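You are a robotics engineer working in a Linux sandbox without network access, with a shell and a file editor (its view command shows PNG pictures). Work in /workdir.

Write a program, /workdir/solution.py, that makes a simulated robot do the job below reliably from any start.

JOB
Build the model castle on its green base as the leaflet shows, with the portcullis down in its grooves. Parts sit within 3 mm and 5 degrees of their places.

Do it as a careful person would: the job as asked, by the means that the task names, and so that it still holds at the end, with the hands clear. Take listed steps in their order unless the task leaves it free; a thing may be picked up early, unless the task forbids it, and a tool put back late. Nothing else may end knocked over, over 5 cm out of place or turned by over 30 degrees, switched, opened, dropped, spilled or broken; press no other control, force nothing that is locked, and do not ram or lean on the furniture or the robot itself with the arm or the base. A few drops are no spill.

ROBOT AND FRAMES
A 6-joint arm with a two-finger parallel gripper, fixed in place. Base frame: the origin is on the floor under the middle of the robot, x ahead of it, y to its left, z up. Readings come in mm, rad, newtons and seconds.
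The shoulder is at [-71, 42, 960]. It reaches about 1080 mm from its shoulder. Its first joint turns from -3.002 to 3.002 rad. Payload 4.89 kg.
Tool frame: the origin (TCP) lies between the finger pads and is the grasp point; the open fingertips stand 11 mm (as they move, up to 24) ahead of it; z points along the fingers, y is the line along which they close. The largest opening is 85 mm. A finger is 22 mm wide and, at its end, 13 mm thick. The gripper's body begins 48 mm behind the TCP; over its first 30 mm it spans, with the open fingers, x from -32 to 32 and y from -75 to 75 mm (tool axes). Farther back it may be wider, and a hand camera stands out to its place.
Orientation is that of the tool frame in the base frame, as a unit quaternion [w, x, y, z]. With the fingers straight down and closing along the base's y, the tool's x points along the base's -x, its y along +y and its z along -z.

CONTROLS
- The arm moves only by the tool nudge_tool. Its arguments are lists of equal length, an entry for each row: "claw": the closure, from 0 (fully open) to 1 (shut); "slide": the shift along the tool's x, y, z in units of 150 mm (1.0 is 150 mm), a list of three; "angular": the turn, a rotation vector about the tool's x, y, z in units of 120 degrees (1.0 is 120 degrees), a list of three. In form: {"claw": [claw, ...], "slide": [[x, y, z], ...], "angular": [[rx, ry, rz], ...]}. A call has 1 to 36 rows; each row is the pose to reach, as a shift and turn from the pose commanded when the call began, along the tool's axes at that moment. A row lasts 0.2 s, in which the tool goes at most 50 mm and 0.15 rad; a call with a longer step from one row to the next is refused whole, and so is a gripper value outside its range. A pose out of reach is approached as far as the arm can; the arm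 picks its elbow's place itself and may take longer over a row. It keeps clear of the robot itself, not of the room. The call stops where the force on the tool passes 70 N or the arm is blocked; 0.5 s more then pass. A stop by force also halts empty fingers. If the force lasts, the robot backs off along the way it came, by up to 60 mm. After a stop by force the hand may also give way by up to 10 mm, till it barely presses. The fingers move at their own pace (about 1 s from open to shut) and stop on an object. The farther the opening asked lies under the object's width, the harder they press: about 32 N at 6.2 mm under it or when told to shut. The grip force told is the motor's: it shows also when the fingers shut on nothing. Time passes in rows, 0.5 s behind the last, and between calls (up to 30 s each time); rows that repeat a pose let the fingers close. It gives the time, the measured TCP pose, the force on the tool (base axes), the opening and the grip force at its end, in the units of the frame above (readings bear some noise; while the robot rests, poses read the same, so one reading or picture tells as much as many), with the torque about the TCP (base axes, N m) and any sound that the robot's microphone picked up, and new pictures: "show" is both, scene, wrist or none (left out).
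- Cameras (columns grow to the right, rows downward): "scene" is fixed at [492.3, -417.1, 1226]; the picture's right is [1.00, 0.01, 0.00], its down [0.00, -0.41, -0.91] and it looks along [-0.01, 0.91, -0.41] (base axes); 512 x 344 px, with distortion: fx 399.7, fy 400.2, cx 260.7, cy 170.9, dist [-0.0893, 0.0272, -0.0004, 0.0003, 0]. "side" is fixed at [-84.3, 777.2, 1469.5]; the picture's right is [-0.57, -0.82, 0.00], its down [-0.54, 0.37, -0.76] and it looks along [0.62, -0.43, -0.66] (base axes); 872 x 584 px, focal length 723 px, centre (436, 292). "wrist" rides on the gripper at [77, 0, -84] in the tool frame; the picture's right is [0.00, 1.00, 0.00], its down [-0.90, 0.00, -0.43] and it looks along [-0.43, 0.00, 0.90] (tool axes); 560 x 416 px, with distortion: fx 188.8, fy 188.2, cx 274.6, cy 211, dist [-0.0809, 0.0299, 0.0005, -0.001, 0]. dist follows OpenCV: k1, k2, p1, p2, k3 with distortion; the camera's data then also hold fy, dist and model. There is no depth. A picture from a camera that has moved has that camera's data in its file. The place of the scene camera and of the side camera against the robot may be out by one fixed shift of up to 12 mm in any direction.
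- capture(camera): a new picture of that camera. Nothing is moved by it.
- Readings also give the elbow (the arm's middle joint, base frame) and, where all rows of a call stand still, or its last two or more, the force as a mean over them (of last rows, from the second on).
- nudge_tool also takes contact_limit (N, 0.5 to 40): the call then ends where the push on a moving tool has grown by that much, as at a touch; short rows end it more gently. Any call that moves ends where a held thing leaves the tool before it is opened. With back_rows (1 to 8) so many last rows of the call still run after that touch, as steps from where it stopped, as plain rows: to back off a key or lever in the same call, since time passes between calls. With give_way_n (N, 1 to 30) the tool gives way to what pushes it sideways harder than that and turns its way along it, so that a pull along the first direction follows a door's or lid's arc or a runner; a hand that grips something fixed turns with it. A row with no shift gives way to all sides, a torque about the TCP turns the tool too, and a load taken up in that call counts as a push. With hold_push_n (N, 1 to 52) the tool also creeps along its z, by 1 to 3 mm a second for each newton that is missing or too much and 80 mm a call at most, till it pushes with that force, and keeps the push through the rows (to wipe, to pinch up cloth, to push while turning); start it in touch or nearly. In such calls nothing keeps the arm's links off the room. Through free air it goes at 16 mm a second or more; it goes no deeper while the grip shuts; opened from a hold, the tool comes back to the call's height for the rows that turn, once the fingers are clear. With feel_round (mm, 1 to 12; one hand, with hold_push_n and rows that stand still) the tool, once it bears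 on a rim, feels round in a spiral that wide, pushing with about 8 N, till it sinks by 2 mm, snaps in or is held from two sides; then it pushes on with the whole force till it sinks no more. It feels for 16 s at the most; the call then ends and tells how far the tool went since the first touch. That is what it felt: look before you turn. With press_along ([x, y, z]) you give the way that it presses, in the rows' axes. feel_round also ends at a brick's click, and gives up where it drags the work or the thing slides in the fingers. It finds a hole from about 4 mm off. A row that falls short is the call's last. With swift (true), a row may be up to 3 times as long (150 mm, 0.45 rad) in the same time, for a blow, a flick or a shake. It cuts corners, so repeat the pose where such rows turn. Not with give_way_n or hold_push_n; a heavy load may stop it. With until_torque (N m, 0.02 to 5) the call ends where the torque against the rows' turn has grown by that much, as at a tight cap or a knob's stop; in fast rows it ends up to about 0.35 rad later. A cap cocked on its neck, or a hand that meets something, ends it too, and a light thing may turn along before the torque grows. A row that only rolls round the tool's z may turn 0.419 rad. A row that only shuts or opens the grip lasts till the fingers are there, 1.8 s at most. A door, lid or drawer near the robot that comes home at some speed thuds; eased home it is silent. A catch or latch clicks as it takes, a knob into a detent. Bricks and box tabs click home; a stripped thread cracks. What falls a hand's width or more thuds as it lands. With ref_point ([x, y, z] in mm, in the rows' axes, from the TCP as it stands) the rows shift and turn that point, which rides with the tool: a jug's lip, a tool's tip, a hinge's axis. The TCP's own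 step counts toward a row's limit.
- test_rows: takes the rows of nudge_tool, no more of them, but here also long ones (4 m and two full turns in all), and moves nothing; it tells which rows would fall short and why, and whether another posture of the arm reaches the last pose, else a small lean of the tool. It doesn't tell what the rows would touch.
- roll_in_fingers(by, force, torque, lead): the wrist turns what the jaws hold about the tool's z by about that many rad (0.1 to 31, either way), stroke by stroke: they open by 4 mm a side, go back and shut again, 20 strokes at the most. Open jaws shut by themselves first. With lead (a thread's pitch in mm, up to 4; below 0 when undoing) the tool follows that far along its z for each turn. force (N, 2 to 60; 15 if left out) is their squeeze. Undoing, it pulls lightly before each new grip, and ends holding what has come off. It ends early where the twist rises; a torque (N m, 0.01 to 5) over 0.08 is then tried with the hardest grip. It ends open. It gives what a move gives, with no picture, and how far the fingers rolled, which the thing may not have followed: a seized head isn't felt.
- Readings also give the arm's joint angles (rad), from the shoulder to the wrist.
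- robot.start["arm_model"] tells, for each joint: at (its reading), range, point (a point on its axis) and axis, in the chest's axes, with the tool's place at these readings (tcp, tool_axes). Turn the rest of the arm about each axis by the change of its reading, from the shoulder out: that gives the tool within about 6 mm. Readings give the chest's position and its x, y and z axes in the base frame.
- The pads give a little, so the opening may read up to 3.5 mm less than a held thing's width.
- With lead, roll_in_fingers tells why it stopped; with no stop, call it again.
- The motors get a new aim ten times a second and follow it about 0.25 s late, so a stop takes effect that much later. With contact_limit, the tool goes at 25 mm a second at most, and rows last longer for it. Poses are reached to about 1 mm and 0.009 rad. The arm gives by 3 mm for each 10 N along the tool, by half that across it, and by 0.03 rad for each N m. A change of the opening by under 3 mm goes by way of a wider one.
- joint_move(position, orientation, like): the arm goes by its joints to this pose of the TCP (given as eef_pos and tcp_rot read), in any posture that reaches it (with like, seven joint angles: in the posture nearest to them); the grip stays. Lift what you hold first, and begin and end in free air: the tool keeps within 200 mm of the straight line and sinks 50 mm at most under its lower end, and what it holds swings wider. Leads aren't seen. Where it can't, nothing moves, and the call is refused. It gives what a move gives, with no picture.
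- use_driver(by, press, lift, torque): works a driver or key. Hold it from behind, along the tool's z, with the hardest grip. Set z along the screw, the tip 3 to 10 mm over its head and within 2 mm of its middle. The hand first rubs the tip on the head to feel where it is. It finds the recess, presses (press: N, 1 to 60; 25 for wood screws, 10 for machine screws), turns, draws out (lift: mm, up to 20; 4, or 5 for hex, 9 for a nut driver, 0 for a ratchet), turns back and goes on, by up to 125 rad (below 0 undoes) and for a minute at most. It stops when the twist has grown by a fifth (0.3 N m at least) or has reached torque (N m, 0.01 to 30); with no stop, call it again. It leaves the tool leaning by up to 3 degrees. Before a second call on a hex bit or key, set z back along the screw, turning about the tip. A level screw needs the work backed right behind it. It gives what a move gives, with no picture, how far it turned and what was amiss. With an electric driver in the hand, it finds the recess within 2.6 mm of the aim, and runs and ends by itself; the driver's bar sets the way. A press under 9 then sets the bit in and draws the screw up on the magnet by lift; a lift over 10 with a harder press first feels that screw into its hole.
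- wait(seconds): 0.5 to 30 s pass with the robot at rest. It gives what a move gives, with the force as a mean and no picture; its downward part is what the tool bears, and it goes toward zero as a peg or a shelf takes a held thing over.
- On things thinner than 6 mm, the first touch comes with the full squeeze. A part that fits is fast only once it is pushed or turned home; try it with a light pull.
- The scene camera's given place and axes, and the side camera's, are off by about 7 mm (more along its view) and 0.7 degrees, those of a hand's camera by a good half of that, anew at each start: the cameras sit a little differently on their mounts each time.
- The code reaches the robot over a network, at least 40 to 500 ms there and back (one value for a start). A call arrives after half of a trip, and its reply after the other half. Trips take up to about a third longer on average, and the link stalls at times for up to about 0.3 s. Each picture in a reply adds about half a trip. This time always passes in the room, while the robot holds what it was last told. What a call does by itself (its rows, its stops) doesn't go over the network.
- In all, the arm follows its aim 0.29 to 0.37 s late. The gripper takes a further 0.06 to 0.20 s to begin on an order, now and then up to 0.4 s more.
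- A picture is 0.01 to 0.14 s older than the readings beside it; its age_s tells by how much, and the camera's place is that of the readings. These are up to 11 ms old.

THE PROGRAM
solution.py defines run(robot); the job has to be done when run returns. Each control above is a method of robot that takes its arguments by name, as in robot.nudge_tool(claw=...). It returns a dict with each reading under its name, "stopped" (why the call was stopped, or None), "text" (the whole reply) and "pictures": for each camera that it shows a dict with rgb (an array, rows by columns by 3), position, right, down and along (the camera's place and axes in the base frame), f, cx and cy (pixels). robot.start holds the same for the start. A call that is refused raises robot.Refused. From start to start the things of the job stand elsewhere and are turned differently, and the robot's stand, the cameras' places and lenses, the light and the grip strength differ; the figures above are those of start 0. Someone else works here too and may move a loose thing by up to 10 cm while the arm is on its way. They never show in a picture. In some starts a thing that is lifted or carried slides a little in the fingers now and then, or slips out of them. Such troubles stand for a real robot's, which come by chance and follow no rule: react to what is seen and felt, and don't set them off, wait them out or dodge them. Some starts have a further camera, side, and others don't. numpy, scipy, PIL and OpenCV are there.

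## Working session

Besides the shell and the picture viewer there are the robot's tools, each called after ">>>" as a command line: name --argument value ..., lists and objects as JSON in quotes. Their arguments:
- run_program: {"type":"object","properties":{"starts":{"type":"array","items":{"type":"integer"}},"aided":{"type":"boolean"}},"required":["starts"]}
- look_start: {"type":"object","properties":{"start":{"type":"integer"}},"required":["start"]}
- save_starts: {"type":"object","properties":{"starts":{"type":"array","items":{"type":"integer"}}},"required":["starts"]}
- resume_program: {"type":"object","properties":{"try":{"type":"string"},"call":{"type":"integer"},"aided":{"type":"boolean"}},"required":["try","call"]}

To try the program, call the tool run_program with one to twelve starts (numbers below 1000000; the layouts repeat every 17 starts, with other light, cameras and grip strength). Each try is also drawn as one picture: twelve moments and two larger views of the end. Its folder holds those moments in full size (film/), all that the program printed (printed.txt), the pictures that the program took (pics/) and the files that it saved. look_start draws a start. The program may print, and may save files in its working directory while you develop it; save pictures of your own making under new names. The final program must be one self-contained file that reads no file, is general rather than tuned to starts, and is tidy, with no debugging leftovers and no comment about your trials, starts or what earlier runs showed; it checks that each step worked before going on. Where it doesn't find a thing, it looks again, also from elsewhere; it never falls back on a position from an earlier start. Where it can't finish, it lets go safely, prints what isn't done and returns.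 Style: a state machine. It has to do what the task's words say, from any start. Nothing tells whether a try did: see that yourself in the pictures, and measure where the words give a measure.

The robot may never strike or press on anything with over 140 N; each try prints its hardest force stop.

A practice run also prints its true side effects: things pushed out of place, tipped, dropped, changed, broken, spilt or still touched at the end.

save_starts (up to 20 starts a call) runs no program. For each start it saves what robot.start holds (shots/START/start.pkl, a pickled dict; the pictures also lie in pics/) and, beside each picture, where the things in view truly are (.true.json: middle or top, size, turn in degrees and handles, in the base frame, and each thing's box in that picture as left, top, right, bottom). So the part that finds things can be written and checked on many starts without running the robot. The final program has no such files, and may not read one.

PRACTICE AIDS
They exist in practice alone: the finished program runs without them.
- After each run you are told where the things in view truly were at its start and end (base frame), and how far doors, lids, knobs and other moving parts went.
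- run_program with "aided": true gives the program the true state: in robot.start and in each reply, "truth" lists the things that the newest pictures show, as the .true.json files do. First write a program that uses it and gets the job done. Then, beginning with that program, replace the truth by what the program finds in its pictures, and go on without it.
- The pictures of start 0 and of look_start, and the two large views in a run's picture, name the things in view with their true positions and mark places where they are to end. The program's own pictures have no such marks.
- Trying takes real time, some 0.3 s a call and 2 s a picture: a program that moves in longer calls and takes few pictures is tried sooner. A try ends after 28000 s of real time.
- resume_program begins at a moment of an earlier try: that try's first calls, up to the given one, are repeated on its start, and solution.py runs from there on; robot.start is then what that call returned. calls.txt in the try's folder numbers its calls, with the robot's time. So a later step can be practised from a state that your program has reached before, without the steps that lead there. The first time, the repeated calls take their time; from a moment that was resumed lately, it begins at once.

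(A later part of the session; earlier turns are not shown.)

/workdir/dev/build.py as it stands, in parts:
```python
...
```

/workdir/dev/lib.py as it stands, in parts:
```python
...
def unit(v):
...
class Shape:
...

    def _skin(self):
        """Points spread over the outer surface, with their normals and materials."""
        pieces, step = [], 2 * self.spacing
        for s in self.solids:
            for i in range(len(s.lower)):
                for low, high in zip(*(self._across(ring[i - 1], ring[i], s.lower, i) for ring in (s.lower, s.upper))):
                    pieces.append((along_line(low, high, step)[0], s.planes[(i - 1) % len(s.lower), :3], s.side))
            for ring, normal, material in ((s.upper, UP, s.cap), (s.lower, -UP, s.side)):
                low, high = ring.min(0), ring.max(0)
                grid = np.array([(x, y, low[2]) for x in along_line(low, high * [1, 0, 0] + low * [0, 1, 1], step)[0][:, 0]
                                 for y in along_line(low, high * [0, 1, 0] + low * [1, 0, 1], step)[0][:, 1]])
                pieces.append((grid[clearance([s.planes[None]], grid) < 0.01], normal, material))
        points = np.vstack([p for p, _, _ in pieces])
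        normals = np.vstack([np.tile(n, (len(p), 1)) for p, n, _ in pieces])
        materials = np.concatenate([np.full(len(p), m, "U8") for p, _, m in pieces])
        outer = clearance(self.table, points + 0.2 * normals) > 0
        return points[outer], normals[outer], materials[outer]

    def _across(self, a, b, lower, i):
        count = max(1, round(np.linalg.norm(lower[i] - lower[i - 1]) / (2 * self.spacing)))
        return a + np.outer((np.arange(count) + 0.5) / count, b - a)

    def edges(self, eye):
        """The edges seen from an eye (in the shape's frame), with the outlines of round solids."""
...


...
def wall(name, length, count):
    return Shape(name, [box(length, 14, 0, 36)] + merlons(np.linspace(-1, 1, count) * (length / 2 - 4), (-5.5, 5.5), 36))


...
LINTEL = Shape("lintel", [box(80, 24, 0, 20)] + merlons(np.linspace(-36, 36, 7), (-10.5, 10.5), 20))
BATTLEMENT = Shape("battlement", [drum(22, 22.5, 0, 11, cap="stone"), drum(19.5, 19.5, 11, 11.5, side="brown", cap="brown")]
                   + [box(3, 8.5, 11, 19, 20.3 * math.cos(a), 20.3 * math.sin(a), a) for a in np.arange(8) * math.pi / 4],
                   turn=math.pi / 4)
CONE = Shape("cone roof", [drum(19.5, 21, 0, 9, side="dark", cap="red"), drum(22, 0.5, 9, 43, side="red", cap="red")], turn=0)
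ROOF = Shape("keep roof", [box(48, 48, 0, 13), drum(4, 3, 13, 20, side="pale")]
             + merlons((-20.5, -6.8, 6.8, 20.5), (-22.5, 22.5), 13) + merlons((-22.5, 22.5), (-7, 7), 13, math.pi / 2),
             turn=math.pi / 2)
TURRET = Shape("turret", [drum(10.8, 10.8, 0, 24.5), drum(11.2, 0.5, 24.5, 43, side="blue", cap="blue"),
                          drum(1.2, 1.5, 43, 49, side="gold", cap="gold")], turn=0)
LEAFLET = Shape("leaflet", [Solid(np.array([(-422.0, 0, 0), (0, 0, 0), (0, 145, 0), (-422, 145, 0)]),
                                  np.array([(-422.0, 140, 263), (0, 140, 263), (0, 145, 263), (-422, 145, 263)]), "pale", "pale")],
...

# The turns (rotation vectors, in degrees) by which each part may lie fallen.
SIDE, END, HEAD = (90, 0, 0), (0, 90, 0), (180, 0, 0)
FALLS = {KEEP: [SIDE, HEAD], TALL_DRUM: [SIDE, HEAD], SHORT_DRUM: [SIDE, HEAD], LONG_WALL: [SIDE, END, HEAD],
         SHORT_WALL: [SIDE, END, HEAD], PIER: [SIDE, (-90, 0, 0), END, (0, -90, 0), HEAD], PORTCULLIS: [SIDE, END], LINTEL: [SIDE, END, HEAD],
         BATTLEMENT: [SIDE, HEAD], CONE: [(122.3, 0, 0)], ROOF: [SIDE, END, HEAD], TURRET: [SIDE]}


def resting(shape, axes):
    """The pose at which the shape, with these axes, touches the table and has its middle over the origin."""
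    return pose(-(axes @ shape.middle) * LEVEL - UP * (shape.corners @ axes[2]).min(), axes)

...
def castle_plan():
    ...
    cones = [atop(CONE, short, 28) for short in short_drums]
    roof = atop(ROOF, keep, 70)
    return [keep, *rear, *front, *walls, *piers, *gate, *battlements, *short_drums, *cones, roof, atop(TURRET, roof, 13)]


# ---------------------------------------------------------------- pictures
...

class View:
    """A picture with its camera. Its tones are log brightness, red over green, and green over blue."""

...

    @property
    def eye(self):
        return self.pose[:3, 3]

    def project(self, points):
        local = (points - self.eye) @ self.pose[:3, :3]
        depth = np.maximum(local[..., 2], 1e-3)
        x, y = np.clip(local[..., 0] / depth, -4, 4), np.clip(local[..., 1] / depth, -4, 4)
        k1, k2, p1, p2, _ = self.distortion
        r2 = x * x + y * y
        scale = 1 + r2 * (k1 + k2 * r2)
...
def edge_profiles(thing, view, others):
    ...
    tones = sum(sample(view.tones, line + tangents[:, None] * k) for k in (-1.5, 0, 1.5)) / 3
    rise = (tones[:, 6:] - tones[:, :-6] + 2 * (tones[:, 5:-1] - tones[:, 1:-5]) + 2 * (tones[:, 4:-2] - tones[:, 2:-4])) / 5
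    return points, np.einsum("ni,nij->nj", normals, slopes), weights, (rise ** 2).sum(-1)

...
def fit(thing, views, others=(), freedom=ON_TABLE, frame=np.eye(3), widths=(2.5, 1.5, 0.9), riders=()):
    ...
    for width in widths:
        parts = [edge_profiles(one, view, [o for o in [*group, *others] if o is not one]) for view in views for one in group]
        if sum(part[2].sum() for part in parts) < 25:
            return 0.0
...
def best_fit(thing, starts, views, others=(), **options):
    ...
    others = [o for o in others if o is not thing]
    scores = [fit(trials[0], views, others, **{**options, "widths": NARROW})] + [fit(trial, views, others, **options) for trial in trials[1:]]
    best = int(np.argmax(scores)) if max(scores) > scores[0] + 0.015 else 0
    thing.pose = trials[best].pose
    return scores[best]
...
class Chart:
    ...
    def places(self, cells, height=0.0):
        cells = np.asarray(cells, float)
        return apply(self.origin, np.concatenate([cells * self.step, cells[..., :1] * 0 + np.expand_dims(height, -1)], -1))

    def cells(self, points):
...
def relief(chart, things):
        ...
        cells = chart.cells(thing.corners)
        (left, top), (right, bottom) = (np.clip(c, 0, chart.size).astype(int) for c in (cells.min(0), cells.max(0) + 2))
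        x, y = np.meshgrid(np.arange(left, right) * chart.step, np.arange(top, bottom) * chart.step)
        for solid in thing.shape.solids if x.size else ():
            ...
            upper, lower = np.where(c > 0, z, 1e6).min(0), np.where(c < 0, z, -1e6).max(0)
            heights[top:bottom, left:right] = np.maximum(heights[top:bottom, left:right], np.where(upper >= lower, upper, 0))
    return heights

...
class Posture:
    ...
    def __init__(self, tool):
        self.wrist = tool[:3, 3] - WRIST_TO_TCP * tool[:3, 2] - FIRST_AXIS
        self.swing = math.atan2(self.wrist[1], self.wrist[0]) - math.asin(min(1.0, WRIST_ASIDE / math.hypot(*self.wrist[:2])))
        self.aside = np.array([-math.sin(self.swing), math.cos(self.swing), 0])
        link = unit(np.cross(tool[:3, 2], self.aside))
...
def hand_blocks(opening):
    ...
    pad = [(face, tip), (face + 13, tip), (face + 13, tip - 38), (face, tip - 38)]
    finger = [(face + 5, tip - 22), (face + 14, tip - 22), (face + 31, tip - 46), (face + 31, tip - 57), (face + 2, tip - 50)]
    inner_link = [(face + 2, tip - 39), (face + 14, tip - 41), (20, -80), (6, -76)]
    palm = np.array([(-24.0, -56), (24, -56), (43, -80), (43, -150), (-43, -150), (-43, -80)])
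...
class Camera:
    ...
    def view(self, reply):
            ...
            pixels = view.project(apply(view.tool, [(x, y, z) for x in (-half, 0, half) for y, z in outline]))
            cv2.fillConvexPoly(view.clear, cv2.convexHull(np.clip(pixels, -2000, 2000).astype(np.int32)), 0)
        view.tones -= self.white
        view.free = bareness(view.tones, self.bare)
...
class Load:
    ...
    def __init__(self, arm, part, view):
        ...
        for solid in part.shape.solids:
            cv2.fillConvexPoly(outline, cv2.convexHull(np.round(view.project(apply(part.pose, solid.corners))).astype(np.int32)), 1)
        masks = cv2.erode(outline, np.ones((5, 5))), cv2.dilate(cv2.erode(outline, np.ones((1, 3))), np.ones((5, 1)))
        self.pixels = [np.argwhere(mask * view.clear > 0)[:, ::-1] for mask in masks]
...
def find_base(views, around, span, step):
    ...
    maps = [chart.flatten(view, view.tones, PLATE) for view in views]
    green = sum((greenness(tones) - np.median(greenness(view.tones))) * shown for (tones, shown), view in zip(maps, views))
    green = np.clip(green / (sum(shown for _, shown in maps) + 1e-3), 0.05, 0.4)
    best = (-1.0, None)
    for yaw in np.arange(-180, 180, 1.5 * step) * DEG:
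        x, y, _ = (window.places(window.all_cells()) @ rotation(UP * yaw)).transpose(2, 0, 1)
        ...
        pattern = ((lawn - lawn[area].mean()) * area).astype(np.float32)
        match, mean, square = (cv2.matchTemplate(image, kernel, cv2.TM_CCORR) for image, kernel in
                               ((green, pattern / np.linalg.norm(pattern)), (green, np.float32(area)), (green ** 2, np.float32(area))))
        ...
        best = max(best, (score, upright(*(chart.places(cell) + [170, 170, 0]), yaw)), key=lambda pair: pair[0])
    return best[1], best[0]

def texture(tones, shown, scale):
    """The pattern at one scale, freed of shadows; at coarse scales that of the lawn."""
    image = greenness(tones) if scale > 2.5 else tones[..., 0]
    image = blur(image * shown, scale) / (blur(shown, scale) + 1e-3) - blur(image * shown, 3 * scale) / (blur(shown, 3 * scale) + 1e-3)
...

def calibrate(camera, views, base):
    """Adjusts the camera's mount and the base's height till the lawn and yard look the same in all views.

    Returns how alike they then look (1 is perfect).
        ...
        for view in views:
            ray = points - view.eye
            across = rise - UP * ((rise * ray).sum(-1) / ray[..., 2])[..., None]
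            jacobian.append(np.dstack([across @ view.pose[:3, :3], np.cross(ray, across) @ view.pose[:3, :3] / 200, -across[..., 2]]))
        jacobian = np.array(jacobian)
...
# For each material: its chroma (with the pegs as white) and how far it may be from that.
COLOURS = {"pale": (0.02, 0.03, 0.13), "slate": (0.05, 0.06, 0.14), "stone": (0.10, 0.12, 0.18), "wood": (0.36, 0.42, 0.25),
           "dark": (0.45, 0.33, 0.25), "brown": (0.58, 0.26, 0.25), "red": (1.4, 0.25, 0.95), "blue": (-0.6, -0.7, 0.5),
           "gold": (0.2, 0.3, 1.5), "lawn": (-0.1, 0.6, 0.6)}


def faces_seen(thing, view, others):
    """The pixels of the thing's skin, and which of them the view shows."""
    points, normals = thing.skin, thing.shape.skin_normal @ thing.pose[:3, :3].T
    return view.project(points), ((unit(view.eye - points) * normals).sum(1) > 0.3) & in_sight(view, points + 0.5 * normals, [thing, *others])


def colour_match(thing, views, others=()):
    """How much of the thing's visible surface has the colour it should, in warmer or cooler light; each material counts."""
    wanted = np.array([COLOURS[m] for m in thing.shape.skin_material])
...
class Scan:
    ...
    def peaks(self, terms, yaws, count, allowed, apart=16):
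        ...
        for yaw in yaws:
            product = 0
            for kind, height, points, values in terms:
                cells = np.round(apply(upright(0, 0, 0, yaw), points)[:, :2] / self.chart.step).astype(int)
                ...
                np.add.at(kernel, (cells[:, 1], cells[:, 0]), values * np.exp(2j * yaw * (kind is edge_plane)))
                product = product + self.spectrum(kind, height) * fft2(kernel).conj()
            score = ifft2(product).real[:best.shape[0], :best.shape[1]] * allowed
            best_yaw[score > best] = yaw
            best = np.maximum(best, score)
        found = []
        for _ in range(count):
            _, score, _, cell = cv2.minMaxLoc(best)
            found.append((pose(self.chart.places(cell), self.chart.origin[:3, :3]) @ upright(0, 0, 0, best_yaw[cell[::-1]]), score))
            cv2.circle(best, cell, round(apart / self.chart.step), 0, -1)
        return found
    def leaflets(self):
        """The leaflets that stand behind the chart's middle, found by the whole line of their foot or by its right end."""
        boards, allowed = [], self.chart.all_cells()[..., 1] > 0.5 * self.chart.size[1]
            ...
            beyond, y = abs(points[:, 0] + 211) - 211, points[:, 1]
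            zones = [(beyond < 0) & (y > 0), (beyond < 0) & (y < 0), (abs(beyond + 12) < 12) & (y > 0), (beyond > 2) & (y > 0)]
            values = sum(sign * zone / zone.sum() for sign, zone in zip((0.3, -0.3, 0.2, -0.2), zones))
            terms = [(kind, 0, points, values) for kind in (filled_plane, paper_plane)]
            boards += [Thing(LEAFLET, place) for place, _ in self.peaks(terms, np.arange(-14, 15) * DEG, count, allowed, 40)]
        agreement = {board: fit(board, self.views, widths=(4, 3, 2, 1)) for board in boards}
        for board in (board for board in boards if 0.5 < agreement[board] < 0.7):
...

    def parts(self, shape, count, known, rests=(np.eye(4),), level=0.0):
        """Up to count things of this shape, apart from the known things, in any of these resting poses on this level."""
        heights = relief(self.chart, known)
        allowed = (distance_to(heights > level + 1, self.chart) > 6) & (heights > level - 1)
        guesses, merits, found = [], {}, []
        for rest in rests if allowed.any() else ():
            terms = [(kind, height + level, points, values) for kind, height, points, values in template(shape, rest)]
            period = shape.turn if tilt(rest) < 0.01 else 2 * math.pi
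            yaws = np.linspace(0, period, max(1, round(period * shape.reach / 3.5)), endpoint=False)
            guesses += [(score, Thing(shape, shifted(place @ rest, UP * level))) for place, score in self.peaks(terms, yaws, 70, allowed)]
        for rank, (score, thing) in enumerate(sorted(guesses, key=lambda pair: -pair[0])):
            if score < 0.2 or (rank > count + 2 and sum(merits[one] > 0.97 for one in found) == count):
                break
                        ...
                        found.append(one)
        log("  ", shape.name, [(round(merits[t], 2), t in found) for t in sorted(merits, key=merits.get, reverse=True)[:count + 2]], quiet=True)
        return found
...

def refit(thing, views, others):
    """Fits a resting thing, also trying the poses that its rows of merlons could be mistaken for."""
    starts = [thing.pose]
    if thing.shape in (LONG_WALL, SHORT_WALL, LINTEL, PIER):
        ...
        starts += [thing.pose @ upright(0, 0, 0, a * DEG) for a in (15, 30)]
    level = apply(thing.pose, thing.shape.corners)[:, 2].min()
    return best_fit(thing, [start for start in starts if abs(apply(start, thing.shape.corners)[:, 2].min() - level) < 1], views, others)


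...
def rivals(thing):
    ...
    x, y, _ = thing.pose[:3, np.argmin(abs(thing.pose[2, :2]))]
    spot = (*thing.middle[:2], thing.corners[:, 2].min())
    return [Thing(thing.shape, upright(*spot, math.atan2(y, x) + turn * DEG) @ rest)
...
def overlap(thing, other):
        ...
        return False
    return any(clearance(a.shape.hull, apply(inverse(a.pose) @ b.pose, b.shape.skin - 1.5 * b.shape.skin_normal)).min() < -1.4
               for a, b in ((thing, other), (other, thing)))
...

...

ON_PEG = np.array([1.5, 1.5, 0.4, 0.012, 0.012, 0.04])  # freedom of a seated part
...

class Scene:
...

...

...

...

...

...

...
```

```bash
cd /workdir/dev; awk '/^\[1[3-9][0-9]\]|^\[2[0-8][0-9]\]/{p=1} /^\[29[0-9]\]/{p=0} p' /workdir/runs/018_start105/out.txt | cut -c1-170 | sed -n '1,140p'; ls /workdir/runs | grep -v '^0[01][0-8]'; diff <(cat src_017/*.py) <(cat src_019/*.py) | head -150 | cut -c1-200
```

```text
[159] 363s CARRY tall drum
  in hand 0.81 [1.2 0.1 0.2] [0.1 0.1 0. ] 26.6 like 0.20 0.26
  castle 0.84 [-0.3  0. ] 0.2
[160] 365s SEAT tall drum
  in hand 0.79 [1.4 0.2 0.2] [0.  0.4 0. ] 26.4 like 0.21 0.25
  castle 0.86 [-0.  -0.2] -0.2
  over [-0.4 -0.1  8.6] None
  press [-0.2 -0.1  8.6] [ 0.1 -0.1 -0.3] stop
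  over [2.2 2.1 8.8] None
  press [2.1 2.  8.4] [-0.2  0.4  1.4] stop
  over [-2.6  0.7  8.8] None
  press [-2.6  0.9  8.6] [ 0.6  0.2 -0.7] stop
  over [ 1.2 -1.9  9.3] None
  press [ 1.1 -2.   8.5] [ 1.1 -0.1  0.3] stop
  over [-1.1  2.4  9. ] None
  press [-0.7  2.4  8.5] [-0.9 -0.1  0. ] stop
  over [-1.6 -1.6  9. ] None
  press [-1.7 -1.9  1.6] [0.3 0.  0.2] stop
  press [-1.8 -1.9  1.6] [0.2 0.2 0. ] stop
[190] 400s RELEASE tall drum
  castle 0.87 [0.3 0.2] 0.1
  
  placed tall drum 0.9 [-0.8 -0.2 -1.3] 0.1
[194] 407s PLAN tall drum
  errand [-49. 140.   0.] cost 5.4 open 62 lean 0 
[194] 407s APPROACH tall drum
  follow 0.89 0.3 0.1 col 0.88 bare 0.0
[195] 413s GRASP tall drum
  follow 0.86 0.1 0.4 col 0.76 bare 0.0
  closed 39.8 40 [ 0.4 -0.2  0.1] [-0.3  0.1 -0.1]
  gripped 0.85 [-0.1  0.  -0. ] 0.0
[201] 423s LIFT tall drum
  in hand 0.77 [-0.3  0.1  0.1] [ 0.1 -0.4  0. ] 26.6 like 0.81 0.11
[202] 425s CARRY tall drum
  in hand 0.82 [ 0.9 -0.1  0.1] [ 0.3  1.6 -0. ] 26.6 like 0.66 0.08
  castle 0.82 [-1.3  0.6] -0.1
[204] 439s SEAT tall drum
  in hand 0.83 [0.2 0.1 0.1] [ 0.1  0.8 -0. ] 26.3 like 0.65 0.08
  castle 0.8 [-0.4  0.1] 0.0
  over [-0.  -0.7  8.9] None
  press [ 0.4 -0.1  0.3] [0.5 0.9 0.9] stop
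[215] 452s RELEASE tall drum
  castle 0.85 [0.4 0.1] -0.0
  
  placed tall drum 0.9 [ 0.1  0.1 -0.9] 0.4
[219] 459s PLAN tall drum
  errand [175. 247.   0.] cost 5.4 open 62 lean 0 
[219] 459s APPROACH tall drum
  follow 0.88 0.1 0.2 col 0.89 bare 0.0
[220] 467s GRASP tall drum
  follow 0.85 0.2 0.4 col 0.9 bare 0.0
  closed 39.5 40 [-0.4  0.3 -0.4] [-0.2  0.8  0.9]
  gripped 0.83 [-0. -0. -0.] 0.0
[228] 479s LIFT tall drum
  in hand 0.80 [0.3 0.2 0.1] [-0.2  0.6  0. ] 27.1 like 0.91 0.10
[229] 481s CARRY tall drum
  in hand 0.79 [0.8 0.2 0. ] [-0.1  0.5  0. ] 26.9 like 0.54 0.11
  castle 0.82 [ 0.6 -1. ] 0.1
[231] 500s SEAT tall drum
  in hand 0.81 [0.2 0.1 0.1] [-0.  -0.2  0. ] 26.6 like 0.57 0.14
  castle 0.8 [ 0.1 -0.1] 0.0
  over [ 0.1 -0.7  8.3] None
  press [-0.2 -0.2  0.1] [-1.1  0.4  1. ] stop
[242] 514s RELEASE tall drum
  castle 0.86 [-0.  -0.1] -0.0
  
  placed tall drum 0.88 [-0.2  0.3 -1.3] 0.2
[246] 520s PLAN tall drum
  errand [-93. 177.   0.] cost 9.2 open 36 lean 8 
[246] 520s APPROACH long wall
  follow 0.7 0.5 0.0 col 0.88 bare 0.0
[247] 527s GRASP long wall
  follow 0.7 0.4 0.1 col 0.86 bare 0.0
  closed 14.1 14 [-0.3 -0.2 -0.6] [-0.1  0.6  0.2]
  gripped 0.77 [-0.1  0.1 -0. ] 0.1
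[254] 538s LIFT long wall
  in hand 0.71 [-0.5  0.  -0. ] [ 0.1 -0.8  0. ] 26.9 like 0.94 0.19
[255] 541s CARRY long wall
  in hand 0.75 [-0.3 -0.  -0. ] [ 0.1 -0.6 -0.2] 26.5 like 0.72 0.23
  castle 0.88 [0.2 1.4] -0.0
[257] 549s SEAT long wall
  in hand 0.68 [-0.2  0.   0. ] [0.  0.5 0. ] 26.2 like 0.19 0.23
  castle 0.86 [0.2 0.2] 0.1
  over [0.2 8.3 9.5] STOP
  press [0.  8.5 7.7] [ 1.   0.8 -1.5] stop
  over [0.2 8.2 7.6] STOP
  press [0.1 8.3 6. ] [-0.7 -0.5 -0.7] stop
  over [0.2 7.3 6.6] STOP
  press [0.3 7.4 3.3] [ 0.  -0.3 -0.1] stop
  press [0.  7.8 0.3] [ 0.3  0.4 -0.9] stop
[268] 566s RELEASE long wall
  castle 0.78 [-1.  -1.5] -0.1
  
  NOTE off long wall 0.62 [-1.1 -1.1  4.1] 5.0
[272] 573s INSPECT long wall
  castle 0.8 [-0.4 -0.8] -0.1
  placed keep 0.78 [ 0.   0.6 -1.2] 0.9
  placed tall drum 0.87 [-0.7  0.2 -0.9] 0.9
  placed tall drum 0.86 [-0.5 -0.  -0.8] 0.2
  placed tall drum 0.88 [-0.8  0.  -1. ] 1.0
  placed tall drum 0.89 [ 0.1  0.1 -0.9] 0.3
  NOTE off long wall 0.63 [ 0.  -3.4 11.6] 1.2
[278] 590s PLAN long wall
[278] 590s SEARCH long wall
  search [] 
[285] 615s PLAN long wall
  errand [ 0. 57. 30.] cost inf open 0 lean 180 
[285] 615s SEARCH long wall
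  search [('long wall', 1)] 
009_start18
009_start19
009_start23
009_start24
009_start25
009_start29
009_start30
009_start31
009_start32
019_start200
019_start201
019_start202
019_start203
019_start204
019_start205
019_start206
019_start207
020_start206
021_start3
022_start3
023_start210
023_start211
023_start212
023_start213
023_start214
023_start215
11c11
< from functools import lru_cache
---
> from functools import cached_property, lru_cache
41a42,47
> def turn_onto(a, b):
>     """The smallest rotation vector that turns the direction a onto b."""
>     axis = np.cross(a, b)
>     return unit(axis) * math.atan2(np.linalg.norm(axis), a @ b)
> 
> 
239a246,250
> def rim(solid):
>     """The lines round the foot of a solid, such as the hole for a peg."""
>     return list(zip(solid.lower, np.roll(solid.lower, 1, 0)))
> 
> 
253,254c264,265
< KEEP = Shape("keep", [box(42, 42, 0, 70, cap="slate"), flat_peg(12, 12, 70)], turn=math.pi / 2)
< TALL_DRUM = Shape("tall drum", [drum(20, 20, 0, 50), round_peg(50)], turn=0)
---
> KEEP = Shape("keep", [box(42, 42, 0, 70, cap="slate"), flat_peg(12, 12, 70)], turn=math.pi / 2, lines=rim(box(14, 14, 0, 7)))
> TALL_DRUM = Shape("tall drum", [drum(20, 20, 0, 50), round_peg(50)], turn=0, lines=rim(drum(8, 8, 0, 7)))
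383a395,400
> def grain(view):
>     """The picture's fine pattern, freed of light and shade."""
>     fine = blur(view.tones[..., 0], 0.7) - blur(view.tones[..., 0], 2.0)
>     return fine / np.sqrt(blur(fine ** 2, 4) + 1e-4)
> 
> 
442a460
> PROPPED = np.array([10, 10, 5, 0.15, 0.15, 0.3])  # and of one that has fallen on others
579a598,619
> def surface(chart, views):
>     """For each cell, the height at which the views' grain agrees best, and how well it does."""
>     heights, grains, agreements = np.arange(0, 100, 2, np.float32), [grain(view) for view in views], []
>     for height in heights:
>         maps = [chart.flatten(view, image, height) for view, image in zip(views, grains)]
>         count, total, power = (sum(image ** k * shown for image, shown in maps) for k in range(3))
>         agreements.append(blur(total ** 2 - power, 2.2) / blur(np.maximum(count - 1, 1) * power + 1, 2.2))
>     return cv2.medianBlur(heights[np.argmax(agreements, 0)], 5), np.max(agreements, 0)
> 
> 
> def facet(points, weights):
>     """The frame, with z upward, of the flat patch that most of the points lie on."""
>     trust = weights
>     for _ in range(10):
>         middle, normal = np.average(points, 0, trust), np.linalg.eigh(np.cov(points.T, aweights=trust))[1][:, 0]
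>         off = (points - middle) @ normal
>         trust = weights / (1 + (off / 2) ** 2)
>     frame = pose(middle, rotation(turn_onto(UP, normal * math.copysign(1, normal[2]))))
>     (x, y), _, angle = cv2.minAreaRect(np.float32(apply(inverse(frame), points[abs(off) < 3 + abs(off).min()])[:, :2]))
>     return frame @ upright(x, y, 0, angle * DEG)
> 
> 
597,598c637
<     axis = np.cross(-UP, tool[:3, 2])
<     lean = unit(axis) * math.atan2(np.linalg.norm(axis), -tool[2, 2])
---
>     lean = turn_onto(-UP, tool[:3, 2])
810,815c849,853
< def patterns(view):
<     """The picture's grain and its level edges, both freed of light and shade."""
<     fine = blur(view.tones[..., 0], 0.7) - blur(view.tones[..., 0], 2.0)
<     ledges = cv2.blur(np.linalg.norm(np.gradient(blur(view.tones * np.float32([1, 0.5, 0.5]), 0.7), axis=0), axis=2), (3, 1))
<     ledges /= blur(ledges, 3) + 0.012
<     return fine / np.sqrt(blur(fine ** 2, 4) + 1e-4), ledges - blur(ledges, 2.5)
---
> def ledges(view):
>     """The picture's level edges, freed of light and shade."""
>     rise = cv2.blur(np.linalg.norm(np.gradient(blur(view.tones * np.float32([1, 0.5, 0.5]), 0.7), axis=0), axis=2), (3, 1))
>     rise /= blur(rise, 3) + 0.012
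>     return rise - blur(rise, 2.5)
829c867
<         self.patterns = [sample(image, pixels) for image, pixels in zip(patterns(view), self.pixels)]
---
>         self.patterns = [sample(image, pixels) for image, pixels in zip((grain(view), ledges(view)), self.pixels)]
848c886
<         for image, pixels, before in zip(patterns(view), self.pixels, self.patterns):
---
>         for image, pixels, before in zip((grain(view), ledges(view)), self.pixels, self.patterns):
858c896
<         firm = self.arm.squeeze > 0.6 * self.squeeze and elsewhere < here + 0.17
---
>         firm = self.arm.squeeze > 0.6 * self.squeeze and here > max(elsewhere, 0.12)
1075a1114,1138
>     @cached_property
>     def surface(self):
>         return surface(self.chart, self.views)
> 
>     def facets(self, skyline, count=6):
>         """The frames of the largest patches of surface that stand out over a map of heights."""
>         heights, agreement = self.surface
>         new = np.uint8((agreement > 0.3) & (heights > 4 + np.maximum(cv2.dilate(skyline, np.ones((7, 7))), 4)))
>         total, labels = cv2.connectedComponents(cv2.morphologyEx(new, cv2.MORPH_OPEN, np.ones((3, 3))), connectivity=4)
>         patches = sorted((labels == label for label in range(1, total)), key=lambda patch: -(agreement[patch] ** 2).sum())
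>         return [facet(self.chart.places(self.chart.all_cells()[patch], heights[patch]), agreement[patch]) for patch in patches[:count]]
> 
>     def propped(self, shape, known, skyline):
>         """A thing of this shape, if there is one, that lies on other things or leans against them."""
>         merits = {}
>         for frame, rest, turn in product(self.facets(skyline), rests_of(shape), np.arange(4) * math.pi / 2):
>             top = apply(rest, shape.skin[shape.skin_normal @ rest[2, :3] > 0.7]).mean(0)
>             thing = Thing(shape, frame @ upright(0, 0, 0, turn) @ shifted(rest, -top))
>             views = best_views(thing, self.views)
>             if colour_match(thing, views, known) > 0.4 and fit(thing, views, known, PROPPED, widths=(3.5, 2.5, 1.5, 0.9)) > 0.68 \
>                     and thing.corners[:, 2].min() > self.chart.origin[2, 3] - 3 and not any(overlap(thing, other) for other in known):
>                 merits[thing] = support(thing, views, known)
>         log("  propped", shape.name, sorted(map(round, merits.values()))[::-1][:4])
>         return [thing for thing in sorted(merits, key=merits.get)[-1:] if merits[thing] > 1.5 * shape.reach]
> 
1177a1241,1242
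>         for shape in filter(self.missing, FINDING_ORDER if fallen else ()):
>             self.loose += scan.propped(shape, self.things, np.maximum(*self.heights(scan.chart)))
1285a1351
> POINTED = (CONE, TURRET)  # these can't be held by their ends
1315c1381
<     return [(axis, angle, rotation(axes[:, axis] * angle) @ axes) for axis in range(3) for angle in angles
---
>     return [(axis, angle, rotation(axes[:, axis] * angle) @ axes) for axis in range(2 if shape in POINTED else 3) for angle in angles
1325a1392,1397
> def squared(shape, axes):
>     """The axes nearest to these with which the shape rests on a level surface."""
>     up = max([*np.eye(3), *-np.eye(3), *(rest[2, :3] for rest in rests_of(shape))], key=axes[2].dot)
>     return axes @ rotation(turn_onto(up, axes[2]))
> 
> 
1329c1401
<     Those that have the camera on top are preferred.
---
>     Those that are deep, near the middle and have the camera on top are preferred.
1335,1337c1407,1409
<     hand, offsets = hand_skin(round(width + 3)), PINCHES[shape].offsets if axis else (0,)
<     tips = np.array(list(product(np.arange(-shape.reach, shape.reach, 2.0), repeat=2)))
<     for side, bias, offset in product((-1, 1), np.array([-7, 0, 7]) * DEG, offsets):
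---
>     length = max(np.diag(np.ptp(shape.corners, axis=0) * (1 - across)), key=sum)
>     hand, tips = hand_skin(round(width + 3)), np.array(list(product(np.arange(-shape.reach, shape.reach, 2.0), repeat=2)))
>     for side, bias in product((-1, 1), np.array([-7, 0, 7] if angle else [-40, -20, 0, 20, 40]) * DEG):
1344d1415
<         costs = 4 * (1 - cover) + np.linalg.norm(tips - [0, 10] - offset * frame[0, [0, 2]], axis=1) / 25 + abs(offset) / 12
1346,1350c1417,1425
<         for i in sorted(np.flatnonzero((cover > 0.25) & (lowest > 1.6)), key=costs.__getitem__)[:40]:
<             tool = frame @ pose((tips[i, 0], 0, tips[i, 1] - tip_ahead(width)))
<             if clearance(shape.hull, apply(tool, hand)).min() > 1:
<                 yield Grip(tool, width, costs[i] + 8 * abs(bias) + 3 * (axes[2] @ tool[:3, 0] < -0.3))
<                 break
---
>         costs = 4 * (1 - cover) + np.linalg.norm(tips - [0, 10], axis=1) / 10 + 8 * abs(bias) + 3 * (axes[2] @ frame[:3, 0] < -0.3)
>         usable, taken = np.flatnonzero((cover > 0.25) & (lowest > 1.6)), set()
```

```bash
cd /workdir/dev; rm -rf src_024; cp -r src src_024; cat ed.py; for f in src/*.py; do awk -v f=$(basename $f | cut -c1-2) 'length>120 && $0 !~ /^ *log\(/ {print f":"FNR" ("length")"}' $f; done | tr '\n' ' '
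```

```text
def sub(f,a,b):
    f='/workdir/dev/src/'+next(n for n in sorted(__import__('os').listdir('/workdir/dev/src')) if n.startswith(f))
    s=open(f).read(); assert a in s,(f,a); open(f,'w').write(s.replace(a,b,1))
def cut(f,a,b,new):
    f='/workdir/dev/src/'+next(n for n in sorted(__import__('os').listdir('/workdir/dev/src')) if n.startswith(f))
    s=open(f).read(); i=s.index(a); j=s.index(b,i+1) if b else len(s); open(f,'w').write(s[:i]+new+s[j:])
10:110 (123) 20:21 (121) 20:33 (125) 20:48 (124) 20:49 (122) 20:51 (126) 20:58 (131) 20:64 (142) 20:107 (121) 30:114 (125) 30:131 (125) 30:157 (142) 35:13 (123) 35:45 (125) 40:28 (126) 45:27 (126) 45:102 (123) 45:115 (132) 50:15 (123) 50:24 (135) 50:25 (126) 50:33 (135) 50:59 (134) 55:4 (124) 55:12 (142) 55:16 (124) 55:92 (132) 55:97 (123) 55:102 (127) 55:105 (125) 55:118 (121) 55:126 (138) 55:135 (128) 55:149 (122) 55:150 (135) 55:158 (130) 55:173 (136) 55:199 (126) 60:3 (126) 60:33 (125) 60:39 (130) 60:44 (127) 60:57 (129) 60:76 (125) 60:99 (123) 60:116 (122) 60:117 (123) 60:140 (141) 60:146 (135) 65:37 (122) 65:48 (133) 65:56 (130) 65:75 (122) 65:83 (144) 65:84 (131) 65:87 (123) 65:88 (136) 65:89 (128) 65:96 (126) 65:98 (135) 65:181 (127) 65:188 (134) 65:201 (127) 65:220 (128) 65:248 (123) 65:254 (124) 65:255 (125) 70:71 (127) 70:78 (123) 70:89 (133) 70:96 (133) 70:98 (129) 70:112 (140) 70:126 (140) 70:146 (121) 70:171 (122) 70:180 (123) 70:202 (123) 70:215 (133) 70:253 (124) 70:269 (124) 70:273 (144) 70:278 (136) 70:279 (156) 70:281 (125) 70:369 (136) 70:373 (125) 
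```

```bash
cd /workdir/dev; cat > tidy1.py <<'E'
from ed import *
# ---- shapes
cut('10','    def _skin(self):','    def edges(self, eye):','''    def _skin(self):
        """Points spread over the outer surface, with their normals and materials."""
        pieces, step = [], 2 * self.spacing
        for s in self.solids:
            for i in range(len(s.lower)):
                count = max(1, round(np.linalg.norm(s.lower[i] - s.lower[i - 1]) / step))
                normal = s.planes[(i - 1) % len(s.lower), :3]
                for share in (np.arange(count) + 0.5) / count:
                    low, high = (ring[i - 1] + share * (ring[i] - ring[i - 1]) for ring in (s.lower, s.upper))
                    pieces.append((along_line(low, high, step)[0], normal, s.side))
            for ring, normal, material in ((s.upper, UP, s.cap), (s.lower, -UP, s.side)):
                low, size = ring.min(0), np.ptp(ring, axis=0)
                xs, ys = (along_line(low, low + size * np.eye(3)[axis], step)[0][:, axis] for axis in (0, 1))
                grid = np.array(list(product(xs, ys, [low[2]])))
                pieces.append((grid[clearance([s.planes[None]], grid) < 0.01], normal, material))
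        points = np.vstack([p for p, _, _ in pieces])
        normals = np.vstack([np.tile(n, (len(p), 1)) for p, n, _ in pieces])
        materials = np.concatenate([np.full(len(p), m, "U8") for p, _, m in pieces])
        outer = clearance(self.table, points + 0.2 * normals) > 0
        return points[outer], normals[outer], materials[outer]

''')
# ---- kit
sub('20','''    return Shape(name, [box(length, 14, 0, 36)] + merlons(np.linspace(-1, 1, count) * (length / 2 - 4), (-5.5, 5.5), 36))
''','''    xs = np.linspace(-1, 1, count) * (length / 2 - 4)
    return Shape(name, [box(length, 14, 0, 36)] + merlons(xs, (-5.5, 5.5), 36))


def leaning_board(width, depth, height):
    """A sheet that leans back on its stand; the origin is the right end of its foot."""
    foot = np.array([(-width, 0, 0), (0, 0, 0), (0, depth, 0), (-width, depth, 0)], float)
    top = foot + [(0, depth - 5, height), (0, depth - 5, height), (0, 0, height), (0, 0, height)]
    return Solid(foot, top, "pale", "pale")
''')
sub('20','''KEEP = Shape("keep", [box(42, 42, 0, 70, cap="slate"), flat_peg(12, 12, 70)], turn=math.pi / 2, lines=rim(box(14, 14, 0, 7)))''',
'''KEEP = Shape("keep", [box(42, 42, 0, 70, cap="slate"), flat_peg(12, 12, 70)],
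             turn=math.pi / 2, lines=rim(box(14, 14, 0, 7)))''')
cut('20','BATTLEMENT = ','ROOF = ','''BATTLEMENT = Shape("battlement",
                   [drum(22, 22.5, 0, 11, cap="stone"), drum(19.5, 19.5, 11, 11.5, side="brown", cap="brown")]
                   + [box(3, 8.5, 11, 19, 20.3 * math.cos(a), 20.3 * math.sin(a), a)
                      for a in np.arange(8) * math.pi / 4],
                   turn=math.pi / 4)
CONE = Shape("cone roof", [drum(19.5, 21, 0, 9, side="dark", cap="red"), drum(22, 0.5, 9, 43, side="red", cap="red")],
             turn=0)
''')
sub('20','''             + merlons((-20.5, -6.8, 6.8, 20.5), (-22.5, 22.5), 13) + merlons((-22.5, 22.5), (-7, 7), 13, math.pi / 2),
''','''             + merlons((-20.5, -6.8, 6.8, 20.5), (-22.5, 22.5), 13)
             + merlons((-22.5, 22.5), (-7, 7), 13, math.pi / 2),
''')
cut('20','LEAFLET = ','\n# The turns','LEAFLET = Shape("leaflet", [leaning_board(422, 145, 263)], spacing=10)\n')
cut('20','FALLS = ','\n\ndef resting','''FALLS = {KEEP: [SIDE, HEAD], TALL_DRUM: [SIDE, HEAD], SHORT_DRUM: [SIDE, HEAD], LONG_WALL: [SIDE, END, HEAD],
         SHORT_WALL: [SIDE, END, HEAD], PIER: [SIDE, (-90, 0, 0), END, (0, -90, 0), HEAD], PORTCULLIS: [SIDE, END],
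         LINTEL: [SIDE, END, HEAD], BATTLEMENT: [SIDE, HEAD], CONE: [(122.3, 0, 0)], ROOF: [SIDE, END, HEAD],
         TURRET: [SIDE]}
''')
sub('20','''    roof = atop(ROOF, keep, 70)
    return [keep, *rear, *front, *walls, *piers, *gate, *battlements, *short_drums, *cones, roof, atop(TURRET, roof, 13)]
''','''    roof = atop(ROOF, keep, 70)
    turret = atop(TURRET, roof, 13)
    return [keep, *rear, *front, *walls, *piers, *gate, *battlements, *short_drums, *cones, roof, turret]
''')
# ---- view
sub('30','''    rise = (tones[:, 6:] - tones[:, :-6] + 2 * (tones[:, 5:-1] - tones[:, 1:-5]) + 2 * (tones[:, 4:-2] - tones[:, 2:-4])) / 5
''','''    far, mid, near = tones[:, 6:] - tones[:, :-6], tones[:, 5:-1] - tones[:, 1:-5], tones[:, 4:-2] - tones[:, 2:-4]
    rise = (far + 2 * mid + 2 * near) / 5
''')
sub('30','''        parts = [edge_profiles(one, view, [o for o in [*group, *others] if o is not one]) for view in views for one in group]
''','''        parts = [edge_profiles(one, view, [other for other in [*group, *others] if other is not one])
                 for view in views for one in group]
''')
sub('30','''    scores = [fit(trials[0], views, others, **{**options, "widths": NARROW})] + [fit(trial, views, others, **options) for trial in trials[1:]]
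''','''    scores = [fit(trials[0], views, others, **{**options, "widths": NARROW})]
    scores += [fit(trial, views, others, **options) for trial in trials[1:]]
''')
# ---- chart
sub('35','''        return apply(self.origin, np.concatenate([cells * self.step, cells[..., :1] * 0 + np.expand_dims(height, -1)], -1))
''','''        heights = np.zeros_like(cells[..., :1]) + np.expand_dims(height, -1)
        return apply(self.origin, np.concatenate([cells * self.step, heights], -1))
''')
sub('35','''        shown *= np.add.outer(np.arange(self.size[1]) * homography[2, 1], np.arange(self.size[0]) * homography[2, 0]) \\
            > 20 - homography[2, 2]
''','''        depth = np.add.outer(np.arange(self.size[1]) * homography[2, 1], np.arange(self.size[0]) * homography[2, 0])
        shown *= depth + homography[2, 2] > 20
''')
sub('35','''        (left, top), (right, bottom) = (np.clip(c, 0, chart.size).astype(int) for c in (cells.min(0), cells.max(0) + 2))
''','''        (left, top), (right, bottom) = np.clip([cells.min(0), cells.max(0) + 2], 0, chart.size).astype(int)
        crop = heights[top:bottom, left:right]
''')
sub('35','''            heights[top:bottom, left:right] = np.maximum(heights[top:bottom, left:right], np.where(upper >= lower, upper, 0))
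''','''            crop[:] = np.maximum(crop, np.where(upper >= lower, upper, 0))
''')
# ---- arm
sub('40','''        self.swing = math.atan2(self.wrist[1], self.wrist[0]) - math.asin(min(1.0, WRIST_ASIDE / math.hypot(*self.wrist[:2])))
''','''        x, y, _ = self.wrist
        self.swing = math.atan2(y, x) - math.asin(min(1.0, WRIST_ASIDE / math.hypot(x, y)))
''')
# ---- hand
sub('45','''    finger = [(face + 5, tip - 22), (face + 14, tip - 22), (face + 31, tip - 46), (face + 31, tip - 57), (face + 2, tip - 50)]
''','''    finger = np.add((face, tip), [(5, -22), (14, -22), (31, -46), (31, -57), (2, -50)])
''')
sub('45','''            cv2.fillConvexPoly(view.clear, cv2.convexHull(np.clip(pixels, -2000, 2000).astype(np.int32)), 0)
''','''            fill_hull(view.clear, np.clip(pixels, -2000, 2000), 0)
''')
sub('45','''    rise = cv2.blur(np.linalg.norm(np.gradient(blur(view.tones * np.float32([1, 0.5, 0.5]), 0.7), axis=0), axis=2), (3, 1))
''','''    tones = blur(view.tones * np.float32([1, 0.5, 0.5]), 0.7)
    rise = cv2.blur(np.linalg.norm(np.gradient(tones, axis=0), axis=2), (3, 1))
''')
sub('45','''            cv2.fillConvexPoly(outline, cv2.convexHull(np.round(view.project(apply(part.pose, solid.corners))).astype(np.int32)), 1)
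''','''            fill_hull(outline, np.round(view.project(apply(part.pose, solid.corners))), 1)
''')
sub('30','''class View:
''','''def fill_hull(image, pixels, value):
    cv2.fillConvexPoly(image, cv2.convexHull(pixels.astype(np.int32)), value)


class View:
''')
# ---- base
cut('50','    green = sum((greenness','    green = np.clip','''    green = sum((greenness(tones) - np.median(greenness(view.tones))) * shown
                for (tones, shown), view in zip(maps, views))
''')
cut('50','        match, mean, square','    return best[1], best[0]','''        match = cv2.matchTemplate(green, pattern / np.linalg.norm(pattern), cv2.TM_CCORR)
        total, square = (cv2.matchTemplate(image, np.float32(area), cv2.TM_CCORR) for image in (green, green ** 2))
        spread = np.sqrt(np.maximum(square - total ** 2 / area.sum(), 0) + 1e-3 * area.sum())
        _, score, _, cell = cv2.minMaxLoc(match / spread)
        if score > best[1]:
            best = upright(*(chart.places(cell) + [170, 170, 0]), yaw), score
''')
sub('50','    return best[1], best[0]','    return best')
sub('50','    best = (-1.0, None)\n','    best = None, -1.0\n')
cut('50','    image = greenness(tones) if scale','\n\ndef calibrate','''    def mean(image, sigma):
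        return blur(image * shown, sigma) / (blur(shown, sigma) + 1e-3)
    plain = greenness(tones) if scale > 2.5 else tones[..., 0]
    pattern = mean(plain, scale) - mean(plain, 3 * scale)
    return pattern / np.sqrt(mean(pattern ** 2, 10) + 1e-5)
''')
sub('50','''            ray = points - view.eye
''','''            ray, axes = points - view.eye, view.pose[:3, :3]
''')
sub('50','''np.dstack([across @ view.pose[:3, :3], np.cross(ray, across) @ view.pose[:3, :3] / 200, -across[..., 2]])''','''np.dstack([across @ axes, np.cross(ray, across) @ axes / 200, -across[..., 2]])''')
# ---- find
cut('55','COLOURS = ','def colour_match','''COLOURS = {"pale": (0.02, 0.03, 0.13), "slate": (0.05, 0.06, 0.14), "stone": (0.10, 0.12, 0.18),
           "wood": (0.36, 0.42, 0.25), "dark": (0.45, 0.33, 0.25), "brown": (0.58, 0.26, 0.25),
           "red": (1.4, 0.25, 0.95), "blue": (-0.6, -0.7, 0.5), "gold": (0.2, 0.3, 1.5), "lawn": (-0.1, 0.6, 0.6)}


def faces_seen(thing, view, others):
    """The pixels of the thing's skin, and which of them the view shows."""
    points, normals = thing.skin, thing.shape.skin_normal @ thing.pose[:3, :3].T
    facing = (unit(view.eye - points) * normals).sum(1) > 0.3
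    return view.project(points), facing & in_sight(view, points + 0.5 * normals, [thing, *others])


''')
sub('55','''"""How much of the thing's visible surface has the colour it should, in warmer or cooler light; each material counts."""''',
'''"""How much of the thing's visible surface has its colour, in warmer or cooler light; each material counts."""''')
sub('55','''            product = 0
''','''            spectrum = 0
''')
sub('55','product = product + self.spectrum(kind, height) * fft2(kernel).conj()','spectrum = spectrum + self.spectrum(kind, height) * fft2(kernel).conj()')
sub('55','ifft2(product)','ifft2(spectrum)')
sub('55','''            found.append((pose(self.chart.places(cell), self.chart.origin[:3, :3]) @ upright(0, 0, 0, best_yaw[cell[::-1]]), score))
''','''            found.append((upright(*self.chart.places(cell), heading(self.chart.origin) + best_yaw[cell[::-1]]), score))
''')
sub('55','''"""The leaflets that stand behind the chart's middle, found by the whole line of their foot or by its right end."""''',
'''"""The leaflets behind the chart's middle, found by the whole line of their foot or by its right end."""''')
sub('55','''            zones = [(beyond < 0) & (y > 0), (beyond < 0) & (y < 0), (abs(beyond + 12) < 12) & (y > 0), (beyond > 2) & (y > 0)]
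''','''            zones = [(beyond < 0) & (y > 0), (beyond < 0) & (y < 0),
                     (abs(beyond + 12) < 12) & (y > 0), (beyond > 2) & (y > 0)]
''')
sub('55','''            boards += [Thing(LEAFLET, place) for place, _ in self.peaks(terms, np.arange(-14, 15) * DEG, count, allowed, 40)]
''','''            peaks = self.peaks(terms, np.arange(-14, 15) * DEG, count, allowed, apart=40)
            boards += [Thing(LEAFLET, place) for place, _ in peaks]
''')
cut('55','    def parts(self','        for rank, (score','''    def parts(self, shape, count, known, rests=(np.eye(4),), level=0.0):
        """Up to count things of this shape, apart from the known things, that rest in one of these ways on a level."""
        heights = relief(self.chart, known)
        allowed = (distance_to(heights > level + 1, self.chart) > 6) & (heights > level - 1)
        guesses, merits, found = [], {}, []
        for rest in rests if allowed.any() else ():
            terms = [(kind, height + level, points, values) for kind, height, points, values in template(shape, rest)]
            period = shape.turn if tilt(rest) < 0.01 else 2 * math.pi
            yaws = np.linspace(0, period, max(1, round(period * shape.reach / 3.5)), endpoint=False)
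            guesses += [(score, Thing(shape, shifted(place @ rest, UP * level)))
                        for place, score in self.peaks(terms, yaws, 70, allowed)]
''')
cut('55','                found = []\n                for one in sorted','        log("  ", shape.name','''                found = best_apart(merits, 0.88, count, known)
''')
cut('55','        new = np.uint8((agreement','\n\ndef refit','''        known = np.maximum(cv2.dilate(skyline, np.ones((7, 7))), 4)
        new = cv2.morphologyEx(np.uint8((agreement > 0.3) & (heights > known + 4)), cv2.MORPH_OPEN, np.ones((3, 3)))
        total, labels = cv2.connectedComponents(new, connectivity=4)
        patches = sorted((labels == label for label in range(1, total)), key=lambda mask: -(agreement[mask] ** 2).sum())
        cells = self.chart.all_cells()
        return [facet(self.chart.places(cells[mask], heights[mask]), agreement[mask]) for mask in patches[:count]]

    def propped(self, shape, known, skyline):
        """Things of this shape that seem to lie on other things or to lean against them."""
        for frame, rest, turn in product(self.facets(skyline), rests_of(shape), np.arange(4) * math.pi / 2):
            top = apply(rest, shape.skin[shape.skin_normal @ rest[2, :3] > 0.7]).mean(0)
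            thing = Thing(shape, frame @ upright(0, 0, 0, turn) @ shifted(rest, -top))
            views = best_views(thing, self.views)
            if colour_match(thing, views, known) > 0.4:
                agreement = fit(thing, views, known, PROPPED, widths=(3.5, 2.5, 1.5, 0.9))
                if agreement > 0.68 and thing.bottom > self.chart.origin[2, 3] - 3:
                    yield thing
''')
sub('55','''    level = apply(thing.pose, thing.shape.corners)[:, 2].min()
    return best_fit(thing, [start for start in starts if abs(apply(start, thing.shape.corners)[:, 2].min() - level) < 1], views, others)
''','''    starts = [start for start in starts if abs(Thing(thing.shape, start).bottom - thing.bottom) < 1]
    return best_fit(thing, starts, views, others)
''')
sub('55','thing.corners[:, 2].min())','thing.bottom)')
cut('55','    return any(clearance(a.shape.hull',None,'''    for a, b in ((thing, other), (other, thing)):
        under_skin = apply(inverse(a.pose) @ b.pose, b.shape.skin - 1.5 * b.shape.skin_normal)
        if clearance(a.shape.hull, under_skin).min() < -1.4:
            return True
    return False


def best_apart(merits, least, count, known):
    """Up to count of the things with the highest merits over the least, that overlap neither each other nor the known."""
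    found = []
    for thing in sorted(merits, key=merits.get, reverse=True):
        if merits[thing] > least and len(found) < count and not any(overlap(thing, one) for one in known + found):
            found.append(thing)
    return found


'''.replace('"""Up to count of the things with the highest merits over the least, that overlap neither each other nor the known."""','"""Up to count of the best things, with more than the least merit, that are clear of the known and each other."""'))
sub('30','''    @property
    def skin(self):''','''    @property
    def bottom(self):
        return self.corners[:, 2].min()

    @property
    def top(self):
        return self.corners[:, 2].max()

    @property
    def skin(self):''')
# ---- scene
cut('60','FINDING_ORDER = ','\nON_PEG','''FINDING_ORDER = (CONE, SHORT_DRUM, TURRET, TALL_DRUM, KEEP, PORTCULLIS, BATTLEMENT, ROOF, LINTEL, LONG_WALL, PIER,
                 SHORT_WALL)
SURE = 75  # the support at which a find counts
''')
sub('60','''SURE = 75  # the support at which a find counts
IN_GROOVES''','IN_GROOVES')
cut('60','        play = [apply(under','        return shifted(self.base.pose @ slot.seat, sum','''        bearers = [(under.part.pose, self.base.pose @ under.seat, UP * under.shape.height)
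                   for under in slot.on if under.part]
        play = [apply(found, top) - apply(planned, top) for found, planned, top in bearers]
''')
cut('60','        return sum(slot.shape is shape and not','    def find_standing','''        wanted = sum(slot.shape is shape and not slot.part for slot in self.slots)
        return wanted - sum(part.shape is shape for part in self.loose)

    def find_in_holder(self, scan):
        """Looks for the holder with the portcullis in it."""
        known = self.others(self.holder)
        for both in scan.parts(PORTCULLIS_IN_HOLDER, 1, known):
            holder, part = Thing(HOLDER, both.pose), Thing(PORTCULLIS, shifted(both.pose, UP * HOLDER_FLOOR))
            if support(Thing(PORTCULLIS, part.pose), best_views(part, scan.views), [holder, *known]) > SURE:
                self.fixed = [thing for thing in self.fixed if thing is not self.holder] + [holder]
                self.holder = holder
                self.loose.append(part)

''')
sub('60','''"""Looks for the missing parts of a shape in any pose: at the guesses, on the table, on the base, and on other things."""''',
'''"""Looks for missing parts of a shape in any pose: at the guesses, on the table, on the base, on other things."""'''.replace('on the table, on the base, on other things','on table and base, and on other things'))
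cut('60','        for thing in sorted(merits, key=merits.get, reverse=True):','\n    def moved','''        self.loose += best_apart(merits, SURE, self.missing(shape), known)
''')
sub('60','''"""Brings the loose parts up to date with a scan: the sought one and those that no longer fit are looked for anew."""''',
'''"""Brings the loose parts up to date: the sought one and those that no longer fit are looked for anew."""''')
sub('60','''        cv2.fillConvexPoly(self.table_top, cv2.convexHull(outline.astype(np.int32)), 1)
        solid = np.cumprod([carved_plane(self.chart, views, height) for height in range(3, 76, 9)], axis=0, dtype=np.uint8)
''','''        fill_hull(self.table_top, outline, 1)
        planes = [carved_plane(self.chart, views, height) for height in range(3, 76, 9)]
        solid = np.cumprod(planes, axis=0, dtype=np.uint8)
''')
sub('60','''        """A function that tells how far points have to rise to be over everything near them, and floor over the table."""
        heights = cv2.dilate(np.maximum(*self.heights(self.chart)), cv2.getStructuringElement(cv2.MORPH_ELLIPSE, (15, 15)))
        heights = np.maximum(heights, floor) + self.table
''','''        """A function that tells how far points must rise to be over all that is near them, and floor over the table."""
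        near = cv2.getStructuringElement(cv2.MORPH_ELLIPSE, (15, 15))
        heights = np.maximum(cv2.dilate(np.maximum(*self.heights(self.chart)), near), floor) + self.table
''')
sub('60','''        return [slot for slot in built if not any(gap(slot.seat, other.seat) < 42 and other.seat[2, 3] > slot.seat[2, 3] for other in built)]
''','''        return [slot for slot in built
                if not any(gap(slot.seat, other.seat) < 42 and other.seat[2, 3] > slot.seat[2, 3] for other in built)]
''')
sub('60','''        agreement = best_fit(free, [shifted(part.pose, UP * height) for height in (0, 4, 7.5)], views, others, freedom=OFF_PEG * share)
''','''        starts = [shifted(part.pose, UP * height) for height in (0, 4, 7.5)]
        agreement = best_fit(free, starts, views, others, freedom=OFF_PEG * share)
''')
E
python3 tidy1.py && python3 build.py; for f in src/*.py; do awk -v f=$(basename $f | cut -c1-2) 'length>120 && $0 !~ /^ *log\(/ {print f":"FNR" ("length")"}' $f; done | tr '\n' ' '
```

```text
65:37 (122) 65:48 (133) 65:56 (130) 65:75 (122) 65:83 (144) 65:84 (131) 65:87 (123) 65:88 (136) 65:89 (128) 65:96 (126) 65:98 (135) 65:181 (127) 65:188 (134) 65:201 (127) 65:220 (128) 65:248 (123) 65:254 (124) 65:255 (125) 70:71 (127) 70:78 (123) 70:89 (133) 70:96 (133) 70:98 (129) 70:112 (140) 70:126 (140) 70:146 (121) 70:171 (122) 70:180 (123) 70:202 (123) 70:215 (133) 70:253 (124) 70:269 (124) 70:273 (144) 70:278 (136) 70:279 (156) 70:281 (125) 70:369 (136) 70:373 (125) 
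```

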